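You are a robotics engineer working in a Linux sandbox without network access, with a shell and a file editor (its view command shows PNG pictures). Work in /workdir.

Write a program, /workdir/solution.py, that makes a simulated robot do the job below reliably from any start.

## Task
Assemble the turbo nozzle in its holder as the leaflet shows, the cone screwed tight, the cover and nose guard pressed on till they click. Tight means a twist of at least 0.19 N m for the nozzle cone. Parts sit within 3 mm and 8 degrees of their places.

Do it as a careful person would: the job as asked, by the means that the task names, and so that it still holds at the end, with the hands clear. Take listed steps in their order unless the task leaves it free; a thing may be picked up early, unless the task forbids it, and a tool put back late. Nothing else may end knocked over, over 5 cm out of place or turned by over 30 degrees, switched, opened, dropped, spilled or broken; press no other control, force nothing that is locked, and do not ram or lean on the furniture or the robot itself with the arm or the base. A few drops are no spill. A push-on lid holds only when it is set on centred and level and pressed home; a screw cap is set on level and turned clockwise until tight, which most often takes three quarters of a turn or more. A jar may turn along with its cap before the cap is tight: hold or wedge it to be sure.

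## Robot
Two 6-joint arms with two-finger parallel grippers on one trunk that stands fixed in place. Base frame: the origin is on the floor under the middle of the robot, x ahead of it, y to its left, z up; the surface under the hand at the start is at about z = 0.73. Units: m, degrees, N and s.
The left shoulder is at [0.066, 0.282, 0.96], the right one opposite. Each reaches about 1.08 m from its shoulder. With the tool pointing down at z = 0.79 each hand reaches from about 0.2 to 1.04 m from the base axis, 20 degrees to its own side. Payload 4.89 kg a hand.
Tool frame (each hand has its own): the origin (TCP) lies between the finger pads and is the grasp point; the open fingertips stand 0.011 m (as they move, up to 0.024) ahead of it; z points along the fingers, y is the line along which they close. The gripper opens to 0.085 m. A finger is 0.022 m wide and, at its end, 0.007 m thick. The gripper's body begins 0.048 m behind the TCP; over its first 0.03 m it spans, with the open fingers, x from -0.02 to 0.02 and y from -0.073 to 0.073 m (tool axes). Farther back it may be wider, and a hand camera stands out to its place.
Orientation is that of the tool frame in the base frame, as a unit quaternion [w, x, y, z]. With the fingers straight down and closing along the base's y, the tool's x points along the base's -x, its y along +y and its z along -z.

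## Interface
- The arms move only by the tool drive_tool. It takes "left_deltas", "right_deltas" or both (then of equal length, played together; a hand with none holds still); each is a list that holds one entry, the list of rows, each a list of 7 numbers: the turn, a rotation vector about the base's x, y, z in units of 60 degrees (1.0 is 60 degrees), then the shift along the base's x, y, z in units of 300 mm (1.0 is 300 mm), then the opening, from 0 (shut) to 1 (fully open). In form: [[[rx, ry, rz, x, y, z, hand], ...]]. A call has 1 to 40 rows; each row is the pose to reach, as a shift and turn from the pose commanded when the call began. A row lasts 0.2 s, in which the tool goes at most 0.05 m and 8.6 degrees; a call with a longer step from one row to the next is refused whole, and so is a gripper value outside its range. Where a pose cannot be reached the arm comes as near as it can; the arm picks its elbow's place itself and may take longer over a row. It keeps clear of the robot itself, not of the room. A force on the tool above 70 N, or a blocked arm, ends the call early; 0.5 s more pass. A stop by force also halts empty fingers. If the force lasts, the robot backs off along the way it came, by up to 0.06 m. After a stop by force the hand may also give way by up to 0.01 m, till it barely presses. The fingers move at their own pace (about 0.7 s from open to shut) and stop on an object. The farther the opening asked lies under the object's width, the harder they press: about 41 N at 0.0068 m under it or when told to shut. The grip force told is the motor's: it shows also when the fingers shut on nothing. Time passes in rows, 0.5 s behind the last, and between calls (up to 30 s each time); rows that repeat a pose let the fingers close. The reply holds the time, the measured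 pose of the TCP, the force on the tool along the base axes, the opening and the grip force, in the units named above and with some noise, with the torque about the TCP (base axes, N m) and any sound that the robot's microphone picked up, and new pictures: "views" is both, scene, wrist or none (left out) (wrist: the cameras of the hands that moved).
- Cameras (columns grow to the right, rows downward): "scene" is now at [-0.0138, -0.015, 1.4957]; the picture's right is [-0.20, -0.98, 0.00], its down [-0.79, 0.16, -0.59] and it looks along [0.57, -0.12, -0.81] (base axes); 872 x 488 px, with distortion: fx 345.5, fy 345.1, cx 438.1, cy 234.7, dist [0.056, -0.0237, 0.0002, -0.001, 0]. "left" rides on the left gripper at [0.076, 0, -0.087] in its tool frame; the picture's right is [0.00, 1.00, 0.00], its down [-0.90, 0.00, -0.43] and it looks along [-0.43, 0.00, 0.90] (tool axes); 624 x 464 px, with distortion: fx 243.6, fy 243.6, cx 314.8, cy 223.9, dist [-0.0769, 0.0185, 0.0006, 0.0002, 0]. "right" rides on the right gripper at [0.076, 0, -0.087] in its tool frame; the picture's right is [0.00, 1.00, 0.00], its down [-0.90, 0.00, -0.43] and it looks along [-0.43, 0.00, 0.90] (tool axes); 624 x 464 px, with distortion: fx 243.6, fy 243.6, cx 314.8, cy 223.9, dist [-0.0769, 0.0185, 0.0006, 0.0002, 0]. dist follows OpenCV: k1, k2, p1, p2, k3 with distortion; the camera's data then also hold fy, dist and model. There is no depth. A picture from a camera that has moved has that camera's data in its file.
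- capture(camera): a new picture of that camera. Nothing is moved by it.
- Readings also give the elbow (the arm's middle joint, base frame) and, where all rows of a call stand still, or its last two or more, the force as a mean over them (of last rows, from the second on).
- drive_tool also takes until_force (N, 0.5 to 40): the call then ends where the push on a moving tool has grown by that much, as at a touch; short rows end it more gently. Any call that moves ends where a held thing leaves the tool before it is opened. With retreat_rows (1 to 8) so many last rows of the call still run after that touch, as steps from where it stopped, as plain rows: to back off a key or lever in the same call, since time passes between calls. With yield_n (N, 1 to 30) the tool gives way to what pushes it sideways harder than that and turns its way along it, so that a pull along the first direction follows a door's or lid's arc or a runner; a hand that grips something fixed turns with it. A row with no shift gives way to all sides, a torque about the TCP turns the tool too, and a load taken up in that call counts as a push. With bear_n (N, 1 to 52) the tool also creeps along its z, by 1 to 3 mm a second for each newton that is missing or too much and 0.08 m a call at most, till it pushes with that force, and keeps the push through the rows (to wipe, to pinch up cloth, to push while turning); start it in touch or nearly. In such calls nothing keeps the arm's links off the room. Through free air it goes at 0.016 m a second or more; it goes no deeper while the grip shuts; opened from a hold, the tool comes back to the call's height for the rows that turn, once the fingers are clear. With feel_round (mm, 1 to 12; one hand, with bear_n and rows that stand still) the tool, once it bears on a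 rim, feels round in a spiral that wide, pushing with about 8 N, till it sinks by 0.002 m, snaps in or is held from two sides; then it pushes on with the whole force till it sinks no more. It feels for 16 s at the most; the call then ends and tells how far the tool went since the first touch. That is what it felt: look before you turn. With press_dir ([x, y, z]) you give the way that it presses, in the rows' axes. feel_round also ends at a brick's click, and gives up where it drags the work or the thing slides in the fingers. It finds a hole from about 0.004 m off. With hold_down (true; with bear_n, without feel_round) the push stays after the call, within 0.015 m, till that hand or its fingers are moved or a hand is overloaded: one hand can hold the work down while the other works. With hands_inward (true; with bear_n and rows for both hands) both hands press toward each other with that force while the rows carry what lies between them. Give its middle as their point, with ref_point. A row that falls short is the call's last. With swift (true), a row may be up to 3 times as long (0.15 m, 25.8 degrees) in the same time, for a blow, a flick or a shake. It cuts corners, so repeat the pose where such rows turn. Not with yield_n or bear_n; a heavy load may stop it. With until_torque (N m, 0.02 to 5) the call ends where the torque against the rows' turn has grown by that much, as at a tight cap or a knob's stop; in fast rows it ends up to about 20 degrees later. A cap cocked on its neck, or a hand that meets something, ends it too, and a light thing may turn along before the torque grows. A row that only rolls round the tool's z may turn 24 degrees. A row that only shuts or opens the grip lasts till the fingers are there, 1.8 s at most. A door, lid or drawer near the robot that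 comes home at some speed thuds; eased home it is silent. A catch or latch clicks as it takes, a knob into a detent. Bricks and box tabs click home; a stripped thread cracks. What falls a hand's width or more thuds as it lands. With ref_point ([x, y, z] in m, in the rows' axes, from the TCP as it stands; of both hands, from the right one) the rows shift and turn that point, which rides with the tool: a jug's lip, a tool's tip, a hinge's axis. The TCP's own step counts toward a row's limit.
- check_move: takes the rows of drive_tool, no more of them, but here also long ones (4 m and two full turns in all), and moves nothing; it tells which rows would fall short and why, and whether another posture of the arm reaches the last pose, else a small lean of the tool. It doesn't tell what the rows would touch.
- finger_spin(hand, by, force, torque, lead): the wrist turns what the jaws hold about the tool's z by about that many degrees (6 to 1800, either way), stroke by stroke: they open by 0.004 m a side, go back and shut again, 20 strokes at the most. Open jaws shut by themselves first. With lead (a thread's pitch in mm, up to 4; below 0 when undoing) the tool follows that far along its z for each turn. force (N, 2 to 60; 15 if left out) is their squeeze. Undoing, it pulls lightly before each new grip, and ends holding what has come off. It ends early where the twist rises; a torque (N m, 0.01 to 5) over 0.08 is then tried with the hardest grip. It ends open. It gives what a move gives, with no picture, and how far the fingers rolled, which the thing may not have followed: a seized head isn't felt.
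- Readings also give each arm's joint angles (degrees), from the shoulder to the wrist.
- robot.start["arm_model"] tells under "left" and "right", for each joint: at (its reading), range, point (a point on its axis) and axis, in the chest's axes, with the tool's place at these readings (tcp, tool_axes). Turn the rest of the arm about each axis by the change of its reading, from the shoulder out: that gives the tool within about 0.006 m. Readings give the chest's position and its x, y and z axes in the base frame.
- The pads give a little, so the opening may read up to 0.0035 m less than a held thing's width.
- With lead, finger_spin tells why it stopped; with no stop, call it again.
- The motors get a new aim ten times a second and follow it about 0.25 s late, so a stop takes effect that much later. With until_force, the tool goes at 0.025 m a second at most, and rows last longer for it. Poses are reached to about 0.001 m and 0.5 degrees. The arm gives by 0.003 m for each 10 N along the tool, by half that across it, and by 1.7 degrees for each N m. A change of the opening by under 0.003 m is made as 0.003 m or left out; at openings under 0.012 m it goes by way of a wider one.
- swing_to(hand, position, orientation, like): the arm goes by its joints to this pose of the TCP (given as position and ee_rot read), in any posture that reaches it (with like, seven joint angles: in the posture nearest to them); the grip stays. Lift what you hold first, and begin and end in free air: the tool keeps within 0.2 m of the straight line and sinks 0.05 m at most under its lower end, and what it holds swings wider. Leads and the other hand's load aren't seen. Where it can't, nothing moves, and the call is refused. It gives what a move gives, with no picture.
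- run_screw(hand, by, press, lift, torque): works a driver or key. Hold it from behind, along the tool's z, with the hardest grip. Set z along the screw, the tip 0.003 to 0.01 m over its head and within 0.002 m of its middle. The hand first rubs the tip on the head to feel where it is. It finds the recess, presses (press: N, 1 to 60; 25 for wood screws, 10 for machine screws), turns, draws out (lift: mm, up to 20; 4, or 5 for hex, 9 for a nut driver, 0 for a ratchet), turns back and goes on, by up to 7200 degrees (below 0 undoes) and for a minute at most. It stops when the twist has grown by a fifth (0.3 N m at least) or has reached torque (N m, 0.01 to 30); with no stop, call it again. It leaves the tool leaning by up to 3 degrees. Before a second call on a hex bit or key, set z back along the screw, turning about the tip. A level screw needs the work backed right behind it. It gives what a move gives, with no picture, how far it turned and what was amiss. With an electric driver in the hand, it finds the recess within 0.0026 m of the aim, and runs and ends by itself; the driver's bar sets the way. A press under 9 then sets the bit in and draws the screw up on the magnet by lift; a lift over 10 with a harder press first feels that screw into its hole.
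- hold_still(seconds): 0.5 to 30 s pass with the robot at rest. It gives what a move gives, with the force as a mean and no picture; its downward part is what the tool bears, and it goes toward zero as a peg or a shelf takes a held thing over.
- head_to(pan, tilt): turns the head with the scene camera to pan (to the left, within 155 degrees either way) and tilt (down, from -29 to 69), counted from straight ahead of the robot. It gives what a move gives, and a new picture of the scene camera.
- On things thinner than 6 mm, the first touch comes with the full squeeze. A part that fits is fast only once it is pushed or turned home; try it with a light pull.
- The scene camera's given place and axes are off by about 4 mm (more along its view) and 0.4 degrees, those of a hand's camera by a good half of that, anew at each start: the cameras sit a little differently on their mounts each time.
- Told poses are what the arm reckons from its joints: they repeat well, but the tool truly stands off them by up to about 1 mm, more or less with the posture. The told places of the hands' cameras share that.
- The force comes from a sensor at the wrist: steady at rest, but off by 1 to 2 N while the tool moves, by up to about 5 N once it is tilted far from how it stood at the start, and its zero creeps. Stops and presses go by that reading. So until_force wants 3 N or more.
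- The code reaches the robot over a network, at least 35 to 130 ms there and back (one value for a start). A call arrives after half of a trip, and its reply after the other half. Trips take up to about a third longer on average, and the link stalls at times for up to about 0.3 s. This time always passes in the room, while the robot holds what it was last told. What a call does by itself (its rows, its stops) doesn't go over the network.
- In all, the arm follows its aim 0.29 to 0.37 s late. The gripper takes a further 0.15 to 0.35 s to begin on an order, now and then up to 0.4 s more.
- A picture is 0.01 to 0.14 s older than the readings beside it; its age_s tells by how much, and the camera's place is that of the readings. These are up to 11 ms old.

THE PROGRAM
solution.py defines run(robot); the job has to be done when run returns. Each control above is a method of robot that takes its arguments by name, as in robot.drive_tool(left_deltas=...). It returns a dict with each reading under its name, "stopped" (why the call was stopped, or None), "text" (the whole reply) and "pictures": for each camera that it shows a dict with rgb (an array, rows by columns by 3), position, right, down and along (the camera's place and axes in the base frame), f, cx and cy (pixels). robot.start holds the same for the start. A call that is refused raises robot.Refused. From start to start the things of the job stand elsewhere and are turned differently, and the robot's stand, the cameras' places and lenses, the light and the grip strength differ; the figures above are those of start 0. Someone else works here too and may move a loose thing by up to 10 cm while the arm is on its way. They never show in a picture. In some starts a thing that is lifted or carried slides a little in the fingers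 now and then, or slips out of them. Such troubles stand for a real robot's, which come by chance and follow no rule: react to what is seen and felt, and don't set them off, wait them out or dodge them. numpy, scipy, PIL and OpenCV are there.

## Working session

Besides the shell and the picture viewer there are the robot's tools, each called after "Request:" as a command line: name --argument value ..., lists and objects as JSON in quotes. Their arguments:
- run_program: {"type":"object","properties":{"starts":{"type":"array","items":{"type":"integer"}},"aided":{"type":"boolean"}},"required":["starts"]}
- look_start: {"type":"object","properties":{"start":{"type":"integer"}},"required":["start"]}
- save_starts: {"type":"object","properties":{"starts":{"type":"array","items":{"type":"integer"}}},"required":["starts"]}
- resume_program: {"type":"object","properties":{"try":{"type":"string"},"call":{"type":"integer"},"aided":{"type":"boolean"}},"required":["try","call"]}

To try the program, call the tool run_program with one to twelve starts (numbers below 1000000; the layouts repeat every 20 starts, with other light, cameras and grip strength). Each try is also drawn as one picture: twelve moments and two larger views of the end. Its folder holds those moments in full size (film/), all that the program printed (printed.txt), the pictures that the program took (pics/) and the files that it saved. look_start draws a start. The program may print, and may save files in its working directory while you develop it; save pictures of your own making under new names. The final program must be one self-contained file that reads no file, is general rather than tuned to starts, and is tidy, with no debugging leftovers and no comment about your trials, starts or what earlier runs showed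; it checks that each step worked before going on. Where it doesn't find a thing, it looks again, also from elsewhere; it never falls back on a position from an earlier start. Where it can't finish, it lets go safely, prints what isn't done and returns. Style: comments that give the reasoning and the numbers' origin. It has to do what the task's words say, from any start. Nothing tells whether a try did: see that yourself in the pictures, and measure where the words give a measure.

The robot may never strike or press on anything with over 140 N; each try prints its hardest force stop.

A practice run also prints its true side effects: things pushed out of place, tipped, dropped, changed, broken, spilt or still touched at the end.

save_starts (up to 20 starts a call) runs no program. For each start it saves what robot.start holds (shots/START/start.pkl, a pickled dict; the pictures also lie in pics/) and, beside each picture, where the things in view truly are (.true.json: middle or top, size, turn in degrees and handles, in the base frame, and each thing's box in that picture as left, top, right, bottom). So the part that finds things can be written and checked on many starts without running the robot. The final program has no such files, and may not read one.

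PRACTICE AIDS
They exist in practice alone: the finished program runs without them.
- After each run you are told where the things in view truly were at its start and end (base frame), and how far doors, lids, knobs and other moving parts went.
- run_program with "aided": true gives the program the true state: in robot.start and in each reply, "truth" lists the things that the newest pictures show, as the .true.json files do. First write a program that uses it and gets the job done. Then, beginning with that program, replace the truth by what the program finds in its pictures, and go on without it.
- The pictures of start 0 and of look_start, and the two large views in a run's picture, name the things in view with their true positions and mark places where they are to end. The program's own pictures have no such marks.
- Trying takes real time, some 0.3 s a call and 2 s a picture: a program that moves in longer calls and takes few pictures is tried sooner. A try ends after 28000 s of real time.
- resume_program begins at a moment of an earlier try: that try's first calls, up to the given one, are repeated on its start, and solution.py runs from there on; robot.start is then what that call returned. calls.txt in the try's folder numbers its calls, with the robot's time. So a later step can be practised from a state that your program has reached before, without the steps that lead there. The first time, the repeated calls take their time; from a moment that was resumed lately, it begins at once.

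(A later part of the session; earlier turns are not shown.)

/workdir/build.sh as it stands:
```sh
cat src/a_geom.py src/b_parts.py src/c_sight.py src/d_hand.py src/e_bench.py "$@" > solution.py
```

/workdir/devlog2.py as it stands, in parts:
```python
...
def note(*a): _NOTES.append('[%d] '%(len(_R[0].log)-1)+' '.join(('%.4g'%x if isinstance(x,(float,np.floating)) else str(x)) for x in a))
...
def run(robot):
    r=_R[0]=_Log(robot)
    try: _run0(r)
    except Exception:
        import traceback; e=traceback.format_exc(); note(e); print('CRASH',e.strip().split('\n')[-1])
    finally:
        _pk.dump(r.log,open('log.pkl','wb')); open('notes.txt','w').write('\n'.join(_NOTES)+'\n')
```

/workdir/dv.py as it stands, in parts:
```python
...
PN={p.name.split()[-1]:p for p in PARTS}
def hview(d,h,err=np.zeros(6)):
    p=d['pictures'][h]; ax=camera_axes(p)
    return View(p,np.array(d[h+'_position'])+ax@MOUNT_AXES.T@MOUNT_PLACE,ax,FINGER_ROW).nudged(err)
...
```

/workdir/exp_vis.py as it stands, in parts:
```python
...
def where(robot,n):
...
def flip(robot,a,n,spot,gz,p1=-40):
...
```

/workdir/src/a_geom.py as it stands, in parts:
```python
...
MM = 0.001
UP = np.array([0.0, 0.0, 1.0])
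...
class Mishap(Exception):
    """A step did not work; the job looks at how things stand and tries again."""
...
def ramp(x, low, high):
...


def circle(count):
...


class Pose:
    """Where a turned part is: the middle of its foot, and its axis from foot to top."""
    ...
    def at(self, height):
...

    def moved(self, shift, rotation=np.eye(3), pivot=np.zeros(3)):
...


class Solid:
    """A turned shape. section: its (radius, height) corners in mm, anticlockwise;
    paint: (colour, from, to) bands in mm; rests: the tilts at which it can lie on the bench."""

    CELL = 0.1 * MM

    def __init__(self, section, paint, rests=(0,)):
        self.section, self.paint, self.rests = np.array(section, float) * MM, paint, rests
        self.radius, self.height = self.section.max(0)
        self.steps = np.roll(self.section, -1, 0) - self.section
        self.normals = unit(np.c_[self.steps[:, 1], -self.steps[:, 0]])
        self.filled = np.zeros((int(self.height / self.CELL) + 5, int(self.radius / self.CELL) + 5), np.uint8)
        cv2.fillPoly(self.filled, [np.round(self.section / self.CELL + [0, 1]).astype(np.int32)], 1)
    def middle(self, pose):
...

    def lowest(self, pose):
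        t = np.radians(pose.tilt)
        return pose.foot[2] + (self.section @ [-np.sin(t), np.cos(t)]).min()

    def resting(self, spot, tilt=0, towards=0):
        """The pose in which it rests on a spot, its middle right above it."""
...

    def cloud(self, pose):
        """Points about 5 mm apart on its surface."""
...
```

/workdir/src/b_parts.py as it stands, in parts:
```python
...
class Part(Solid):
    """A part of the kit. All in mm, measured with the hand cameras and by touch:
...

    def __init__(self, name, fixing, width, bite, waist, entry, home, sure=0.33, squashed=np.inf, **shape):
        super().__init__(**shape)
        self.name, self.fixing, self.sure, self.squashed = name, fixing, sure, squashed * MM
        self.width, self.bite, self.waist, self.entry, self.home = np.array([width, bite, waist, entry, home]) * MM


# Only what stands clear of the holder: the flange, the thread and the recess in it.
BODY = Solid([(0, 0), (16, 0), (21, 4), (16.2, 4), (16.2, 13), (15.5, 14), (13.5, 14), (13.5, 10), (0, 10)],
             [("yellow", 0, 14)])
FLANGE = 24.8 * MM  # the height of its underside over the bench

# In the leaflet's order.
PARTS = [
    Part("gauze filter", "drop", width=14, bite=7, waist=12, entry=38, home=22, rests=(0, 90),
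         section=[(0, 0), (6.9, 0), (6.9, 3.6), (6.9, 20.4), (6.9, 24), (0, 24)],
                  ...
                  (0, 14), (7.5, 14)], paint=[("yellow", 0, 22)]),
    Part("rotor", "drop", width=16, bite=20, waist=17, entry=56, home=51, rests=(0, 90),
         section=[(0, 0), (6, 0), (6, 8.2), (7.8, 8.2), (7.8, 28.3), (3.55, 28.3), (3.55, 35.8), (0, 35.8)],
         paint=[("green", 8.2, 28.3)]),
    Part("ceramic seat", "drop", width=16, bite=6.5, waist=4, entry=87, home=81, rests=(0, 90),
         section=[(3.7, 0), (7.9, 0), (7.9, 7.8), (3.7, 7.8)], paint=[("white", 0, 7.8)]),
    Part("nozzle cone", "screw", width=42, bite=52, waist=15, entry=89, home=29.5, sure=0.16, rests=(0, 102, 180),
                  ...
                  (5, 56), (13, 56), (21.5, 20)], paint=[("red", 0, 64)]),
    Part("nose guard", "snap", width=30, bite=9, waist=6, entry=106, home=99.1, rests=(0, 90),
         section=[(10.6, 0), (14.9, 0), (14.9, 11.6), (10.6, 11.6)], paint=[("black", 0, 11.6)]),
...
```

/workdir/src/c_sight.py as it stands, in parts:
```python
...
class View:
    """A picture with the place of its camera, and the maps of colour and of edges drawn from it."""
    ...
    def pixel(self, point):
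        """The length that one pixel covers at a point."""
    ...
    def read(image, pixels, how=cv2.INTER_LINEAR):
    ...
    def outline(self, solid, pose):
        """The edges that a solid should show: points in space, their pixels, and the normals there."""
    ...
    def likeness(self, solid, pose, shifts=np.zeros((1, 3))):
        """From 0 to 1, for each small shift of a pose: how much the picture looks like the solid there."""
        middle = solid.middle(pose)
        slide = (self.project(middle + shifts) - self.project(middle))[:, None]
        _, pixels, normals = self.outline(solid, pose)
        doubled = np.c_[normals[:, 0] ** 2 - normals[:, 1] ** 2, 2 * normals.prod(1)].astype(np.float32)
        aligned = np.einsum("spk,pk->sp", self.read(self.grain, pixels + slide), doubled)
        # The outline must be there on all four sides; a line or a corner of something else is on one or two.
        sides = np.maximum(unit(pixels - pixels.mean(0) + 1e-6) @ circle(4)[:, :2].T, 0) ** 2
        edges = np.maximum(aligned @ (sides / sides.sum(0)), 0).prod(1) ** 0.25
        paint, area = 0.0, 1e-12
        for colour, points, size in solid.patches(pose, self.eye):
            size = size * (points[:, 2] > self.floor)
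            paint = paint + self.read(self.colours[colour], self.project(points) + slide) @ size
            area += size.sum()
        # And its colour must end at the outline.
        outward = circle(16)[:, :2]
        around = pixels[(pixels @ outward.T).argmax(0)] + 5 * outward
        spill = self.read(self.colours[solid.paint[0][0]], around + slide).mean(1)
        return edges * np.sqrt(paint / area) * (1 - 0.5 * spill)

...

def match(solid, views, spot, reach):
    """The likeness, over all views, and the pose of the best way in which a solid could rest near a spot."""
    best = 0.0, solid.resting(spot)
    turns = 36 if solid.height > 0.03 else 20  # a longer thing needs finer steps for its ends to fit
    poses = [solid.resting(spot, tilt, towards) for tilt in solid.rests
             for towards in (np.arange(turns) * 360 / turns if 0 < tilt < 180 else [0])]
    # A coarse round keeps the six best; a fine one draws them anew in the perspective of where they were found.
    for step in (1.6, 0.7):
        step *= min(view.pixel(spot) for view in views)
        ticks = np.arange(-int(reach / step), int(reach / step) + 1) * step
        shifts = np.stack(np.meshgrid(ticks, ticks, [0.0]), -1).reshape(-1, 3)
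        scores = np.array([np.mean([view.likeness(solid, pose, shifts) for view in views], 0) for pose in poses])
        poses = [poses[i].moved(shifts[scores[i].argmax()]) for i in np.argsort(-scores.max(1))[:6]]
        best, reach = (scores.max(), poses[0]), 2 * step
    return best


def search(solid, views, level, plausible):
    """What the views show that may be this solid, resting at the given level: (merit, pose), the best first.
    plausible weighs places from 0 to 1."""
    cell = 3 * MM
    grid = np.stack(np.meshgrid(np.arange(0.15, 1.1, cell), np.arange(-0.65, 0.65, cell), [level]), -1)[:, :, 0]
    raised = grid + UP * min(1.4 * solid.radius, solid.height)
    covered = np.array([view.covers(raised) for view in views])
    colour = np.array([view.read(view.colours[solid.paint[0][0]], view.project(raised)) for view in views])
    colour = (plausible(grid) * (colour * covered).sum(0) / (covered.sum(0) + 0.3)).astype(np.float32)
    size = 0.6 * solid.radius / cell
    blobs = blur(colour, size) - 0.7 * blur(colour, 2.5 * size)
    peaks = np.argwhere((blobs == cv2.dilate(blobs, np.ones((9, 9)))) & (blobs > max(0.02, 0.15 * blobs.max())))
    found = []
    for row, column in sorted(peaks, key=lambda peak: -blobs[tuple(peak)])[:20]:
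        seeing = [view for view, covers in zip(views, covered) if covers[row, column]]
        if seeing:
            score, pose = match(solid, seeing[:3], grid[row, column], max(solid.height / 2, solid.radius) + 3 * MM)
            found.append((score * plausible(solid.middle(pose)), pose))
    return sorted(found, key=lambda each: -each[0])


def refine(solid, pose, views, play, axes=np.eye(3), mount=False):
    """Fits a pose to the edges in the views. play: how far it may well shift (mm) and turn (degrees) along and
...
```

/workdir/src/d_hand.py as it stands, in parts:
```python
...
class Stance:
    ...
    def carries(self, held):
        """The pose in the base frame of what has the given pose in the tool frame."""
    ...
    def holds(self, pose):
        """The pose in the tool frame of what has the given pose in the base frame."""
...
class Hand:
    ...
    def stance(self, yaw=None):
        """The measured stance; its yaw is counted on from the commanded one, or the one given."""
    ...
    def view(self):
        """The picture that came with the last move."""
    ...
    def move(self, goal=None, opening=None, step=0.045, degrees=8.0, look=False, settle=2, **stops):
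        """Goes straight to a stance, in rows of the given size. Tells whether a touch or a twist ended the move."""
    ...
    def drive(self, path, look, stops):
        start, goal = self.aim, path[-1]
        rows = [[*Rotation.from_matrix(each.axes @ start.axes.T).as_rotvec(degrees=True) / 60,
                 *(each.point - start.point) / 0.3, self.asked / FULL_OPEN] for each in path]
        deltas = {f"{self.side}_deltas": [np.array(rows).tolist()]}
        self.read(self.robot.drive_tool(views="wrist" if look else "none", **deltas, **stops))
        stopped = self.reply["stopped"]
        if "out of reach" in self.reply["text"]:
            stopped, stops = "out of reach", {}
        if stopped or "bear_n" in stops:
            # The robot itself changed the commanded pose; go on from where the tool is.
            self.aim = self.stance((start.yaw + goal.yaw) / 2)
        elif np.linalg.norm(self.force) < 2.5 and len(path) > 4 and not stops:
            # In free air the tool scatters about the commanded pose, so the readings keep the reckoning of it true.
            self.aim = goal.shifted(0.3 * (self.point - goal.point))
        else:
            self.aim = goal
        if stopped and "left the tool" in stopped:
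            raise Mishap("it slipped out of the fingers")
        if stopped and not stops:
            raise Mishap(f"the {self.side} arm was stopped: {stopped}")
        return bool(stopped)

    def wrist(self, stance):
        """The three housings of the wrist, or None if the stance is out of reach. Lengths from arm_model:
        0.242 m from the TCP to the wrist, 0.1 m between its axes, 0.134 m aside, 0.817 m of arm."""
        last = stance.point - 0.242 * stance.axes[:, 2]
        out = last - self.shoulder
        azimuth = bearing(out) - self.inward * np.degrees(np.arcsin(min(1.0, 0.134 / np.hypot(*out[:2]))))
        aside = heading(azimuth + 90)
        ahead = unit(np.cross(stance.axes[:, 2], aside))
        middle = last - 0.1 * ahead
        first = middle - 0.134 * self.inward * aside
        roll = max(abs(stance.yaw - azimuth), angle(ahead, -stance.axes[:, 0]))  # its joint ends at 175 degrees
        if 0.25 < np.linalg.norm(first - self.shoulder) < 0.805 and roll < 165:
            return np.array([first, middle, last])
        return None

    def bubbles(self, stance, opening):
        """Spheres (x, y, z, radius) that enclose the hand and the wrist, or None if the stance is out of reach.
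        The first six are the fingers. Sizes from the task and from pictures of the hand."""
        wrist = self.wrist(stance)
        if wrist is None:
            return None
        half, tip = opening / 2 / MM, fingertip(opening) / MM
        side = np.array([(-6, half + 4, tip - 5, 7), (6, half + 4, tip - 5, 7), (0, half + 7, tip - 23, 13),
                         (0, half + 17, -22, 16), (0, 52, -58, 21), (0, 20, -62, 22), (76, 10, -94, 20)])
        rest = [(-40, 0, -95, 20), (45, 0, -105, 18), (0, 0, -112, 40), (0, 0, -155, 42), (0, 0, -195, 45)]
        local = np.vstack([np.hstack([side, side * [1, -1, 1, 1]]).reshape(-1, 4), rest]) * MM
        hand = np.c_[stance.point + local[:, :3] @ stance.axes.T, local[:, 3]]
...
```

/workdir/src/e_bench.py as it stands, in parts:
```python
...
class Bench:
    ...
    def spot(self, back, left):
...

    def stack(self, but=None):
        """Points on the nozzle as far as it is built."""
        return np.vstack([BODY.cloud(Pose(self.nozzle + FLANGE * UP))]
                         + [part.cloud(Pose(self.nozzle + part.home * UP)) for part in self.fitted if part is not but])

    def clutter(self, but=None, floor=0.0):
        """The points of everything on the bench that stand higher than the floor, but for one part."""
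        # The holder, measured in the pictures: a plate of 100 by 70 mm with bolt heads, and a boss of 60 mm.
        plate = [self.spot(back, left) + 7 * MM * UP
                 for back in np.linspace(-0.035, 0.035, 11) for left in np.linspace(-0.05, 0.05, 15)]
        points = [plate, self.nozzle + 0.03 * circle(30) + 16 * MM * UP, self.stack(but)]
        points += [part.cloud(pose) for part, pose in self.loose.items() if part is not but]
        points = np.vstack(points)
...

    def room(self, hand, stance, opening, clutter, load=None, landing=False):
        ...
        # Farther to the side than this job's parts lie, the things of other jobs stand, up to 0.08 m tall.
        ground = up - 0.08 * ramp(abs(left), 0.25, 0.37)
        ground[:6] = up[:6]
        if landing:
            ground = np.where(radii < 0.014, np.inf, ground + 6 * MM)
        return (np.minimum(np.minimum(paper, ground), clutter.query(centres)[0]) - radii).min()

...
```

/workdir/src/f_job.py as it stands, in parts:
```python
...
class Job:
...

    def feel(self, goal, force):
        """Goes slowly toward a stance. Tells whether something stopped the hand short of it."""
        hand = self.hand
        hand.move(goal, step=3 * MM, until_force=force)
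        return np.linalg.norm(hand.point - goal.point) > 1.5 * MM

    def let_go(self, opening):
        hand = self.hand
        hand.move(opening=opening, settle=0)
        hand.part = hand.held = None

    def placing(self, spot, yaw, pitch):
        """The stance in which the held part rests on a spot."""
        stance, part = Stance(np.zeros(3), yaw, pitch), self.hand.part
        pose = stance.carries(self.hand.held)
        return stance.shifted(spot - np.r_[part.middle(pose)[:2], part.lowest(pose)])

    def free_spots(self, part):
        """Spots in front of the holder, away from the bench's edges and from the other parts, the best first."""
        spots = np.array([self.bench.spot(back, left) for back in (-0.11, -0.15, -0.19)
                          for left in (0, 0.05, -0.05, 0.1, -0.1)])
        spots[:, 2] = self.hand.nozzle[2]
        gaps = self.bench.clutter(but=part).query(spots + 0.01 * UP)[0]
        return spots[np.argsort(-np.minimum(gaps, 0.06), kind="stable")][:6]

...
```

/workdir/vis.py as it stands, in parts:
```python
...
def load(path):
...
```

View /workdir/o.png

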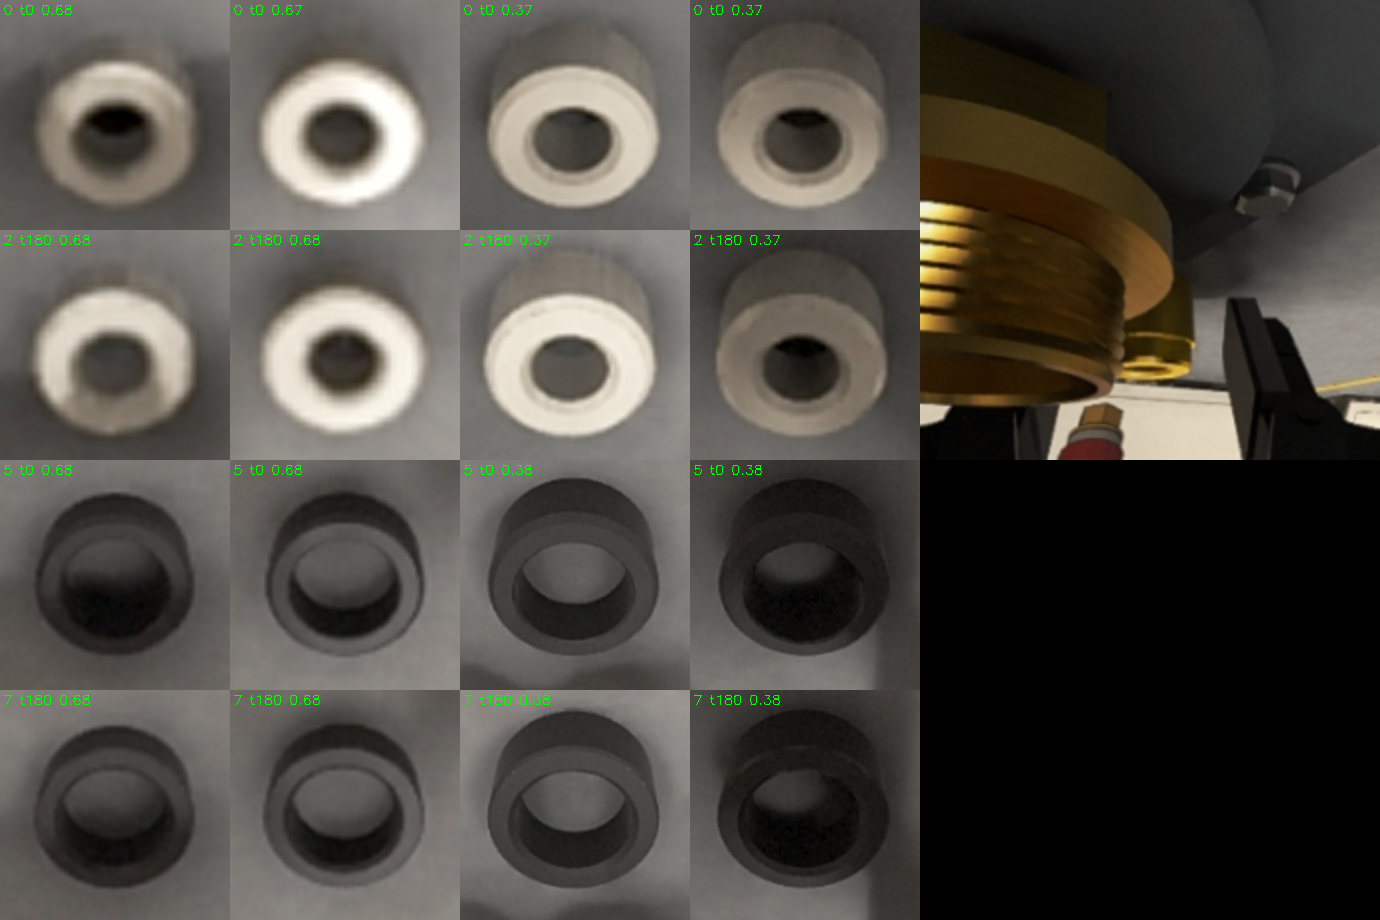

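```bash
cd /workdir && cat > t_ins.py <<'E'
from dv import *
import re,os
def cases():
    D=pickle.load(open('runs/027_start24/flip.pkl','rb'))
    for name,foot,axis,vs,t,noz in D:
        if 'insert' in name: yield '027',[View(l,e,a,240) for l,e,a in vs[:2]],Pose(foot,axis)
    for r in sorted(glob.glob('runs/02[2-9]*/notes.txt')):
        N=open(r).read(); log=None; err={}
        for m in re.finditer(r'calibrated (\w+) \d+ \S+ \[.*?\] \[(.*?)\] \[(.*?)\]',N):
            err[m[1]]=np.r_[np.array(m[2].split(),float)*1e-3,np.radians(np.array(m[3].split(),float))]
        for m in re.finditer(r'\[(\d+)\] seen swirl insert \S+ \[(.*?)\] tilt (\d+) (\S+).* t(\d+) ',N):
            log=log or pickle.load(open(r.replace('notes.txt','log.pkl'),'rb'))
            i=int(m[1]); h=list(log[i][2]['pictures'])[0]; j=max(k for k in range(i) if log[k][2].get('pictures'))
            if m[5]=='90': continue
            c=np.array(m[2].split(),float)*1e-3
            yield r[5:8],[hview(log[k][2],h,err[h]) for k in (j,i)],PN['insert'].resting(c-.011*UP,int(m[5]))
if not os.path.exists('ins.pkl'): pickle.dump([(n,[(v.lens,v.eye,v.axes) for v in vs],p.foot,p.axis) for n,vs,p in cases()],open('ins.pkl','wb'))
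A=PN['insert']
B=Solid([(8.3,0),(12.85,0),(12.85,16),(11.7,16.5),(11.7,22),(6.9,22),(6.3,21.4),(6.3,16),(0,16),(0,14),(7.5,14),(7.5,.8)],A.paint)
for n,vs,foot,axis in pickle.load(open('ins.pkl','rb')):
    views=[View(*v,240) for v in vs]; pose=Pose(foot,axis); out=[]
    for S in (A,B):
      for p in (pose,Pose(pose.at(S.height),-pose.axis)):
        q=refine(S,p,views,[3,3,1,0,0,6*(0<round(p.tilt)<180)])[0]
        out.append(np.mean([v.likeness(S,q) for v in views]))
    print(n,round(pose.tilt),np.array(out),np.array([out[0]-out[1],out[2]-out[3]]))
E
python3 t_ins.py
```

```text
027 0 [0.85 0.84 0.85 0.84] [0.01 0.01]
027 90 [0.62 0.54 0.62 0.54] [0.08 0.08]
027 180 [0.89 0.78 0.9  0.79] [0.11 0.11]
027 90 [0.61 0.49 0.6  0.49] [0.11 0.11]
027 0 [0.85 0.83 0.85 0.83] [0.02 0.02]
022 0 [0.76 0.75 0.76 0.74] [0.01 0.02]
023 0 [0.77 0.73 0.77 0.72] [0.04 0.04]
026 0 [0.85 0.84 0.84 0.84] [0.01 0.01]
026 0 [0.75 0.72 0.75 0.72] [0.03 0.03]
026 0 [0.78 0.77 0.78 0.76] [0.01 0.02]
027 0 [0.76 0.72 0.76 0.72] [0.04 0.04]
027 180 [0.88 0.75 0.89 0.76] [0.13 0.13]
027 0 [0.83 0.81 0.84 0.81] [0.03 0.03]
029 0 [0.81 0.8  0.81 0.8 ] [0.01 0.01]
```

```bash
cd /workdir && python3 - <<'E'
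# ---- geometry
p='src/a_geom.py'; s=open(p).read()
s=s.replace('''    paint: (colour, from, to) bands in mm; rests: the tilts at which it can lie on the bench."""
''','''    paint: (colour, from, to) bands in mm; rests: the tilts at which it can lie on the bench.
    One that has no tilt over 90 among them is alike at both ends, unless it is marked as pointed."""
''') if False else s
s=s.replace('''    def lowest(self, pose):''','''    def reversed(self, pose):
        return Pose(pose.at(self.height), -pose.axis)

    def lowest(self, pose):''')
open(p,'w').write(s)

# ---- parts
p='src/b_parts.py'; s=open(p).read()
s=s.replace("home, sure=0.33, squashed=np.inf, **shape):","home, sure=0.3, squashed=np.inf, either_way=False,\n                 **shape):")
s=s.replace("""        self.name, self.fixing, self.sure, self.squashed = name, fixing, sure, squashed * MM
        self.width, self.bite, self.waist, self.entry, self.home = np.array([width, bite, waist, entry, home]) * MM
""","""        self.name, self.fixing, self.sure, self.either_way = name, fixing, sure, either_way
        self.width, self.bite, self.waist, self.entry, self.home, self.squashed = (
            np.array([width, bite, waist, entry, home, squashed]) * MM)
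""")
s=s.replace("""    squashed: the width that a soft part gives to in the jaws.\"\"\"""","""    squashed: the width that a soft part gives to in the jaws; either_way: its two ends are alike.\"\"\"""")
s=s.replace("home=22, rests=(0, 90),","home=22, either_way=True, rests=(0, 90),")
s=s.replace("home=81, rests=(0, 90),\n         section","home=81, sure=0.25, either_way=True,\n         rests=(0, 90), section")
s=s.replace("home=99.1, rests=(0, 90),","home=99.1, either_way=True, rests=(0, 90),")
s=s.replace("home=51, rests=(0, 90),","home=51, sure=0.27, rests=(0, 90, 180),")
open(p,'w').write(s)

# ---- sight
p='src/c_sight.py'; s=open(p).read()
old=s[s.index("def match(solid"):s.index("def search(solid")]
new='''def match(solid, views, spot, reach, rise=0.0):
    """The likeness, over all views, and the pose of the best way in which a solid could rest near a spot.
    With a rise, it may be propped up by something: at any tilt, and up to so high over the spot."""
    if rise:
        attitudes = [(tilt, towards) for tilt in range(0, 181, 20)
                     for towards in np.linspace(0, 360, 1 + int(17 * np.sin(np.radians(tilt))), endpoint=False)]
    else:
        step = 10 if solid.height > 0.03 else 18  # a longer thing needs finer steps for its ends to fit
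        attitudes = [(tilt, towards) for tilt in solid.rests for towards in range(0, 360, step if tilt % 180 else 360)]
    poses = [solid.resting(spot + UP * rise / 2, *attitude) for attitude in attitudes]
    spans = np.array([reach, reach, rise / 2])
    # A coarse round keeps the six best; a fine one draws them anew in the perspective of where they were found.
    for step in (2.4 if rise else 1.6, 0.7):
        step *= min(view.pixel(spot) for view in views)
        shifts = np.stack(np.meshgrid(*(np.arange(-n, n + 1) * step for n in spans // step)), -1).reshape(-1, 3)
        scores = np.array([np.mean([view.likeness(solid, pose, shifts) for view in views], 0) for pose in poses])
        poses = [poses[i].moved(shifts[scores[i].argmax()]) for i in np.argsort(-scores.max(1))[:6]]
        spans = np.minimum(spans, 2 * step)
    return scores.max(), poses[0]


'''
s=s.replace(old,new)
s+='''

def locate(part, views, spot, reach, rise=0.0):
    """Like match, but exact, and with a second thought about which end is which."""
    rough = match(part, views, spot, reach, rise)[1]
    found = []
    for pose in (rough, part.reversed(rough)):
        if rise or round(pose.tilt) in part.rests:
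            play = [2, 2, 2, 8, 8, 8] if rise else [3, 3, 1, 0, 0, 6 * (0 < round(pose.tilt) < 180)]
            pose = refine(part, pose, views, play)[0]
            found.append((np.mean([view.likeness(part, pose) for view in views]), pose))
    # Upright, the insert fits its upturned outline almost as well; upturned, that fits better by 0.1.
    likeness, pose = max(found, key=lambda each: each[0] - 0.05 * each[1].tilt / 180)
    return likeness, part.reversed(pose) if part.either_way and pose.tilt > 91 else pose
'''
s=s.replace("""        _, pixels, normals = self.outline(solid, pose)
        doubled""","""        _, pixels, normals = self.outline(solid, pose)
        if len(pixels) < 8:
            return np.zeros(len(shifts))
        doubled""")
s=s.replace("(sides / sides.sum(0))","(sides / (sides.sum(0) + 1e-6))")
open(p,'w').write(s)

# ---- hand
p='src/d_hand.py'; s=open(p).read()
s=s.replace('''        if stopped and "left the tool" in stopped:
            raise Mishap("it slipped out of the fingers")
''','''        if self.part and (self.squeeze < 5 or "left the tool" in (stopped or "")):
            raise Mishap("it slipped out of the fingers")
''')
s=s.replace('''    def wrist(self, stance):''','''    def feel(self, goal, force):
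        """Goes slowly toward a stance. Tells whether something stopped the hand short of it."""
        self.move(goal, step=3 * MM, until_force=force)
        return np.linalg.norm(self.point - goal.point) > 1.5 * MM

    def shut_on(self, part, pose, width):
        """Shuts the fingers on a part that is so wide between them, and makes sure that they hold it."""
        held, least = self.stance().holds(pose), min(width, part.squashed)
        self.move(opening=least - 0.009, settle=0)  # the jaws give their whole force from 0.0068 m under a width
        note('shut', part.name, self.opening, self.squeeze, self.force)  # DBG
        if self.squeeze < 10 or not least - 0.005 < self.opening < width + 0.004:
            raise Mishap("the fingers did not get hold of it")
        # The jaws centre it between them; across them it stays where it was seen.
        self.part, self.held = part, held.moved(-part.middle(held) * [0, 1, 0])

    def let_go(self, opening):
        self.part = self.held = None
        self.move(opening=opening, settle=0)

    def load(self):
        """The pose of the held part."""
        return self.stance().carries(self.held)

    def wrist(self, stance):''')
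s=s.replace('''        The first six are the fingers. Sizes from the task and from pictures of the hand."""''','''        Those under 0.014 m are the fingers. Sizes from the task and from pictures of the hand."""''')
s=s.replace('''        side = np.array([(-6, half + 4, tip - 5, 7), (6, half + 4, tip - 5, 7), (0, half + 7, tip - 23, 13),
                         (0, half + 17, -22, 16), (0, 52, -58, 21), (0, 20, -62, 22), (76, 10, -94, 20)])
''','''        side = np.array([(x, half + 3.5, tip - 4, 4.5) for x in (-7, 0, 7)]
                        + [(-6, half + 4, tip - 13, 6), (6, half + 4, tip - 13, 6), (0, half + 7, tip - 26, 12),
                           (0, half + 17, -22, 16), (0, 52, -58, 21), (0, 20, -62, 22), (76, 10, -94, 20)])
''')
open(p,'w').write(s)

# ---- bench
p='src/e_bench.py'; s=open(p).read()
old=s[s.index("        # The holder, measured in the pictures"):s.index("        points += [part.cloud(pose) for part, pose in self.loose")]
new='''        # The holder, measured in the pictures: a plate of 100 by 70 mm, two bolt heads, and a boss of 60 mm.
        plate = [self.spot(back, left) + 4 * MM * UP
                 for back in np.linspace(-0.035, 0.035, 19) for left in np.linspace(-0.05, 0.05, 26)]
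        points = [plate, self.stack(but)]
        points += [self.spot(0, left) + 0.005 * circle(8) + 0.009 * UP for left in (-0.042, 0.042)]
        points += [self.nozzle + r * circle(40) + z * UP for r, z in ((0.03, 0.01), (0.03, 0.016), (0.024, 0.016))]
'''
s=s.replace(old,new)
s=s.replace('''        ground = up - 0.08 * ramp(abs(left), 0.25, 0.37)
        ground[:6] = up[:6]
        if landing:
            ground = np.where(radii < 0.014, np.inf, ground + 6 * MM)
''','''        ground = np.where(radii < 0.014, up + landing, up + 6 * MM * landing - 0.08 * ramp(abs(left), 0.25, 0.37))
''')
s=s.replace('''    def stack(self, but=None):
        """Points on the nozzle as far as it is built."""
        return np.vstack([BODY.cloud(Pose(self.nozzle + FLANGE * UP))]
                         + [part.cloud(Pose(self.nozzle + part.home * UP)) for part in self.fitted if part is not but])
''','''    def stack(self):
        """Points on the nozzle as far as it is built."""
        return np.vstack([part.cloud(Pose(self.nozzle + part.home * UP)) for part in [BODY] + self.fitted])
''').replace("self.stack(but)","self.stack()")
open(p,'w').write(s)
p='src/b_parts.py'; s=open(p).read()
old=s[s.index("# Only what stands clear"):s.index("# In the leaflet's order")]
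new='''# Only what stands clear of the holder: the flange, the thread and the recess in it.
BODY = Part("inlet body", None, width=42, bite=0, waist=0, entry=24.8, home=24.8, sure=0.45,
            section=[(0, 0), (16, 0), (21, 4), (16.2, 4), (16.2, 13), (15.5, 14), (13.5, 14), (13.5, 10), (0, 10)],
            paint=[("yellow", 0, 14)])

'''
s=s.replace(old,new)
open(p,'w').write(s)
E
cp src/f_job.py f_job_old.py; sed -i 's/^PN=/FLANGE=BODY.home\nPN=/' dv.py; sed -n 1,40p src/f_job.py >/dev/null
```

```text
(no output)
```

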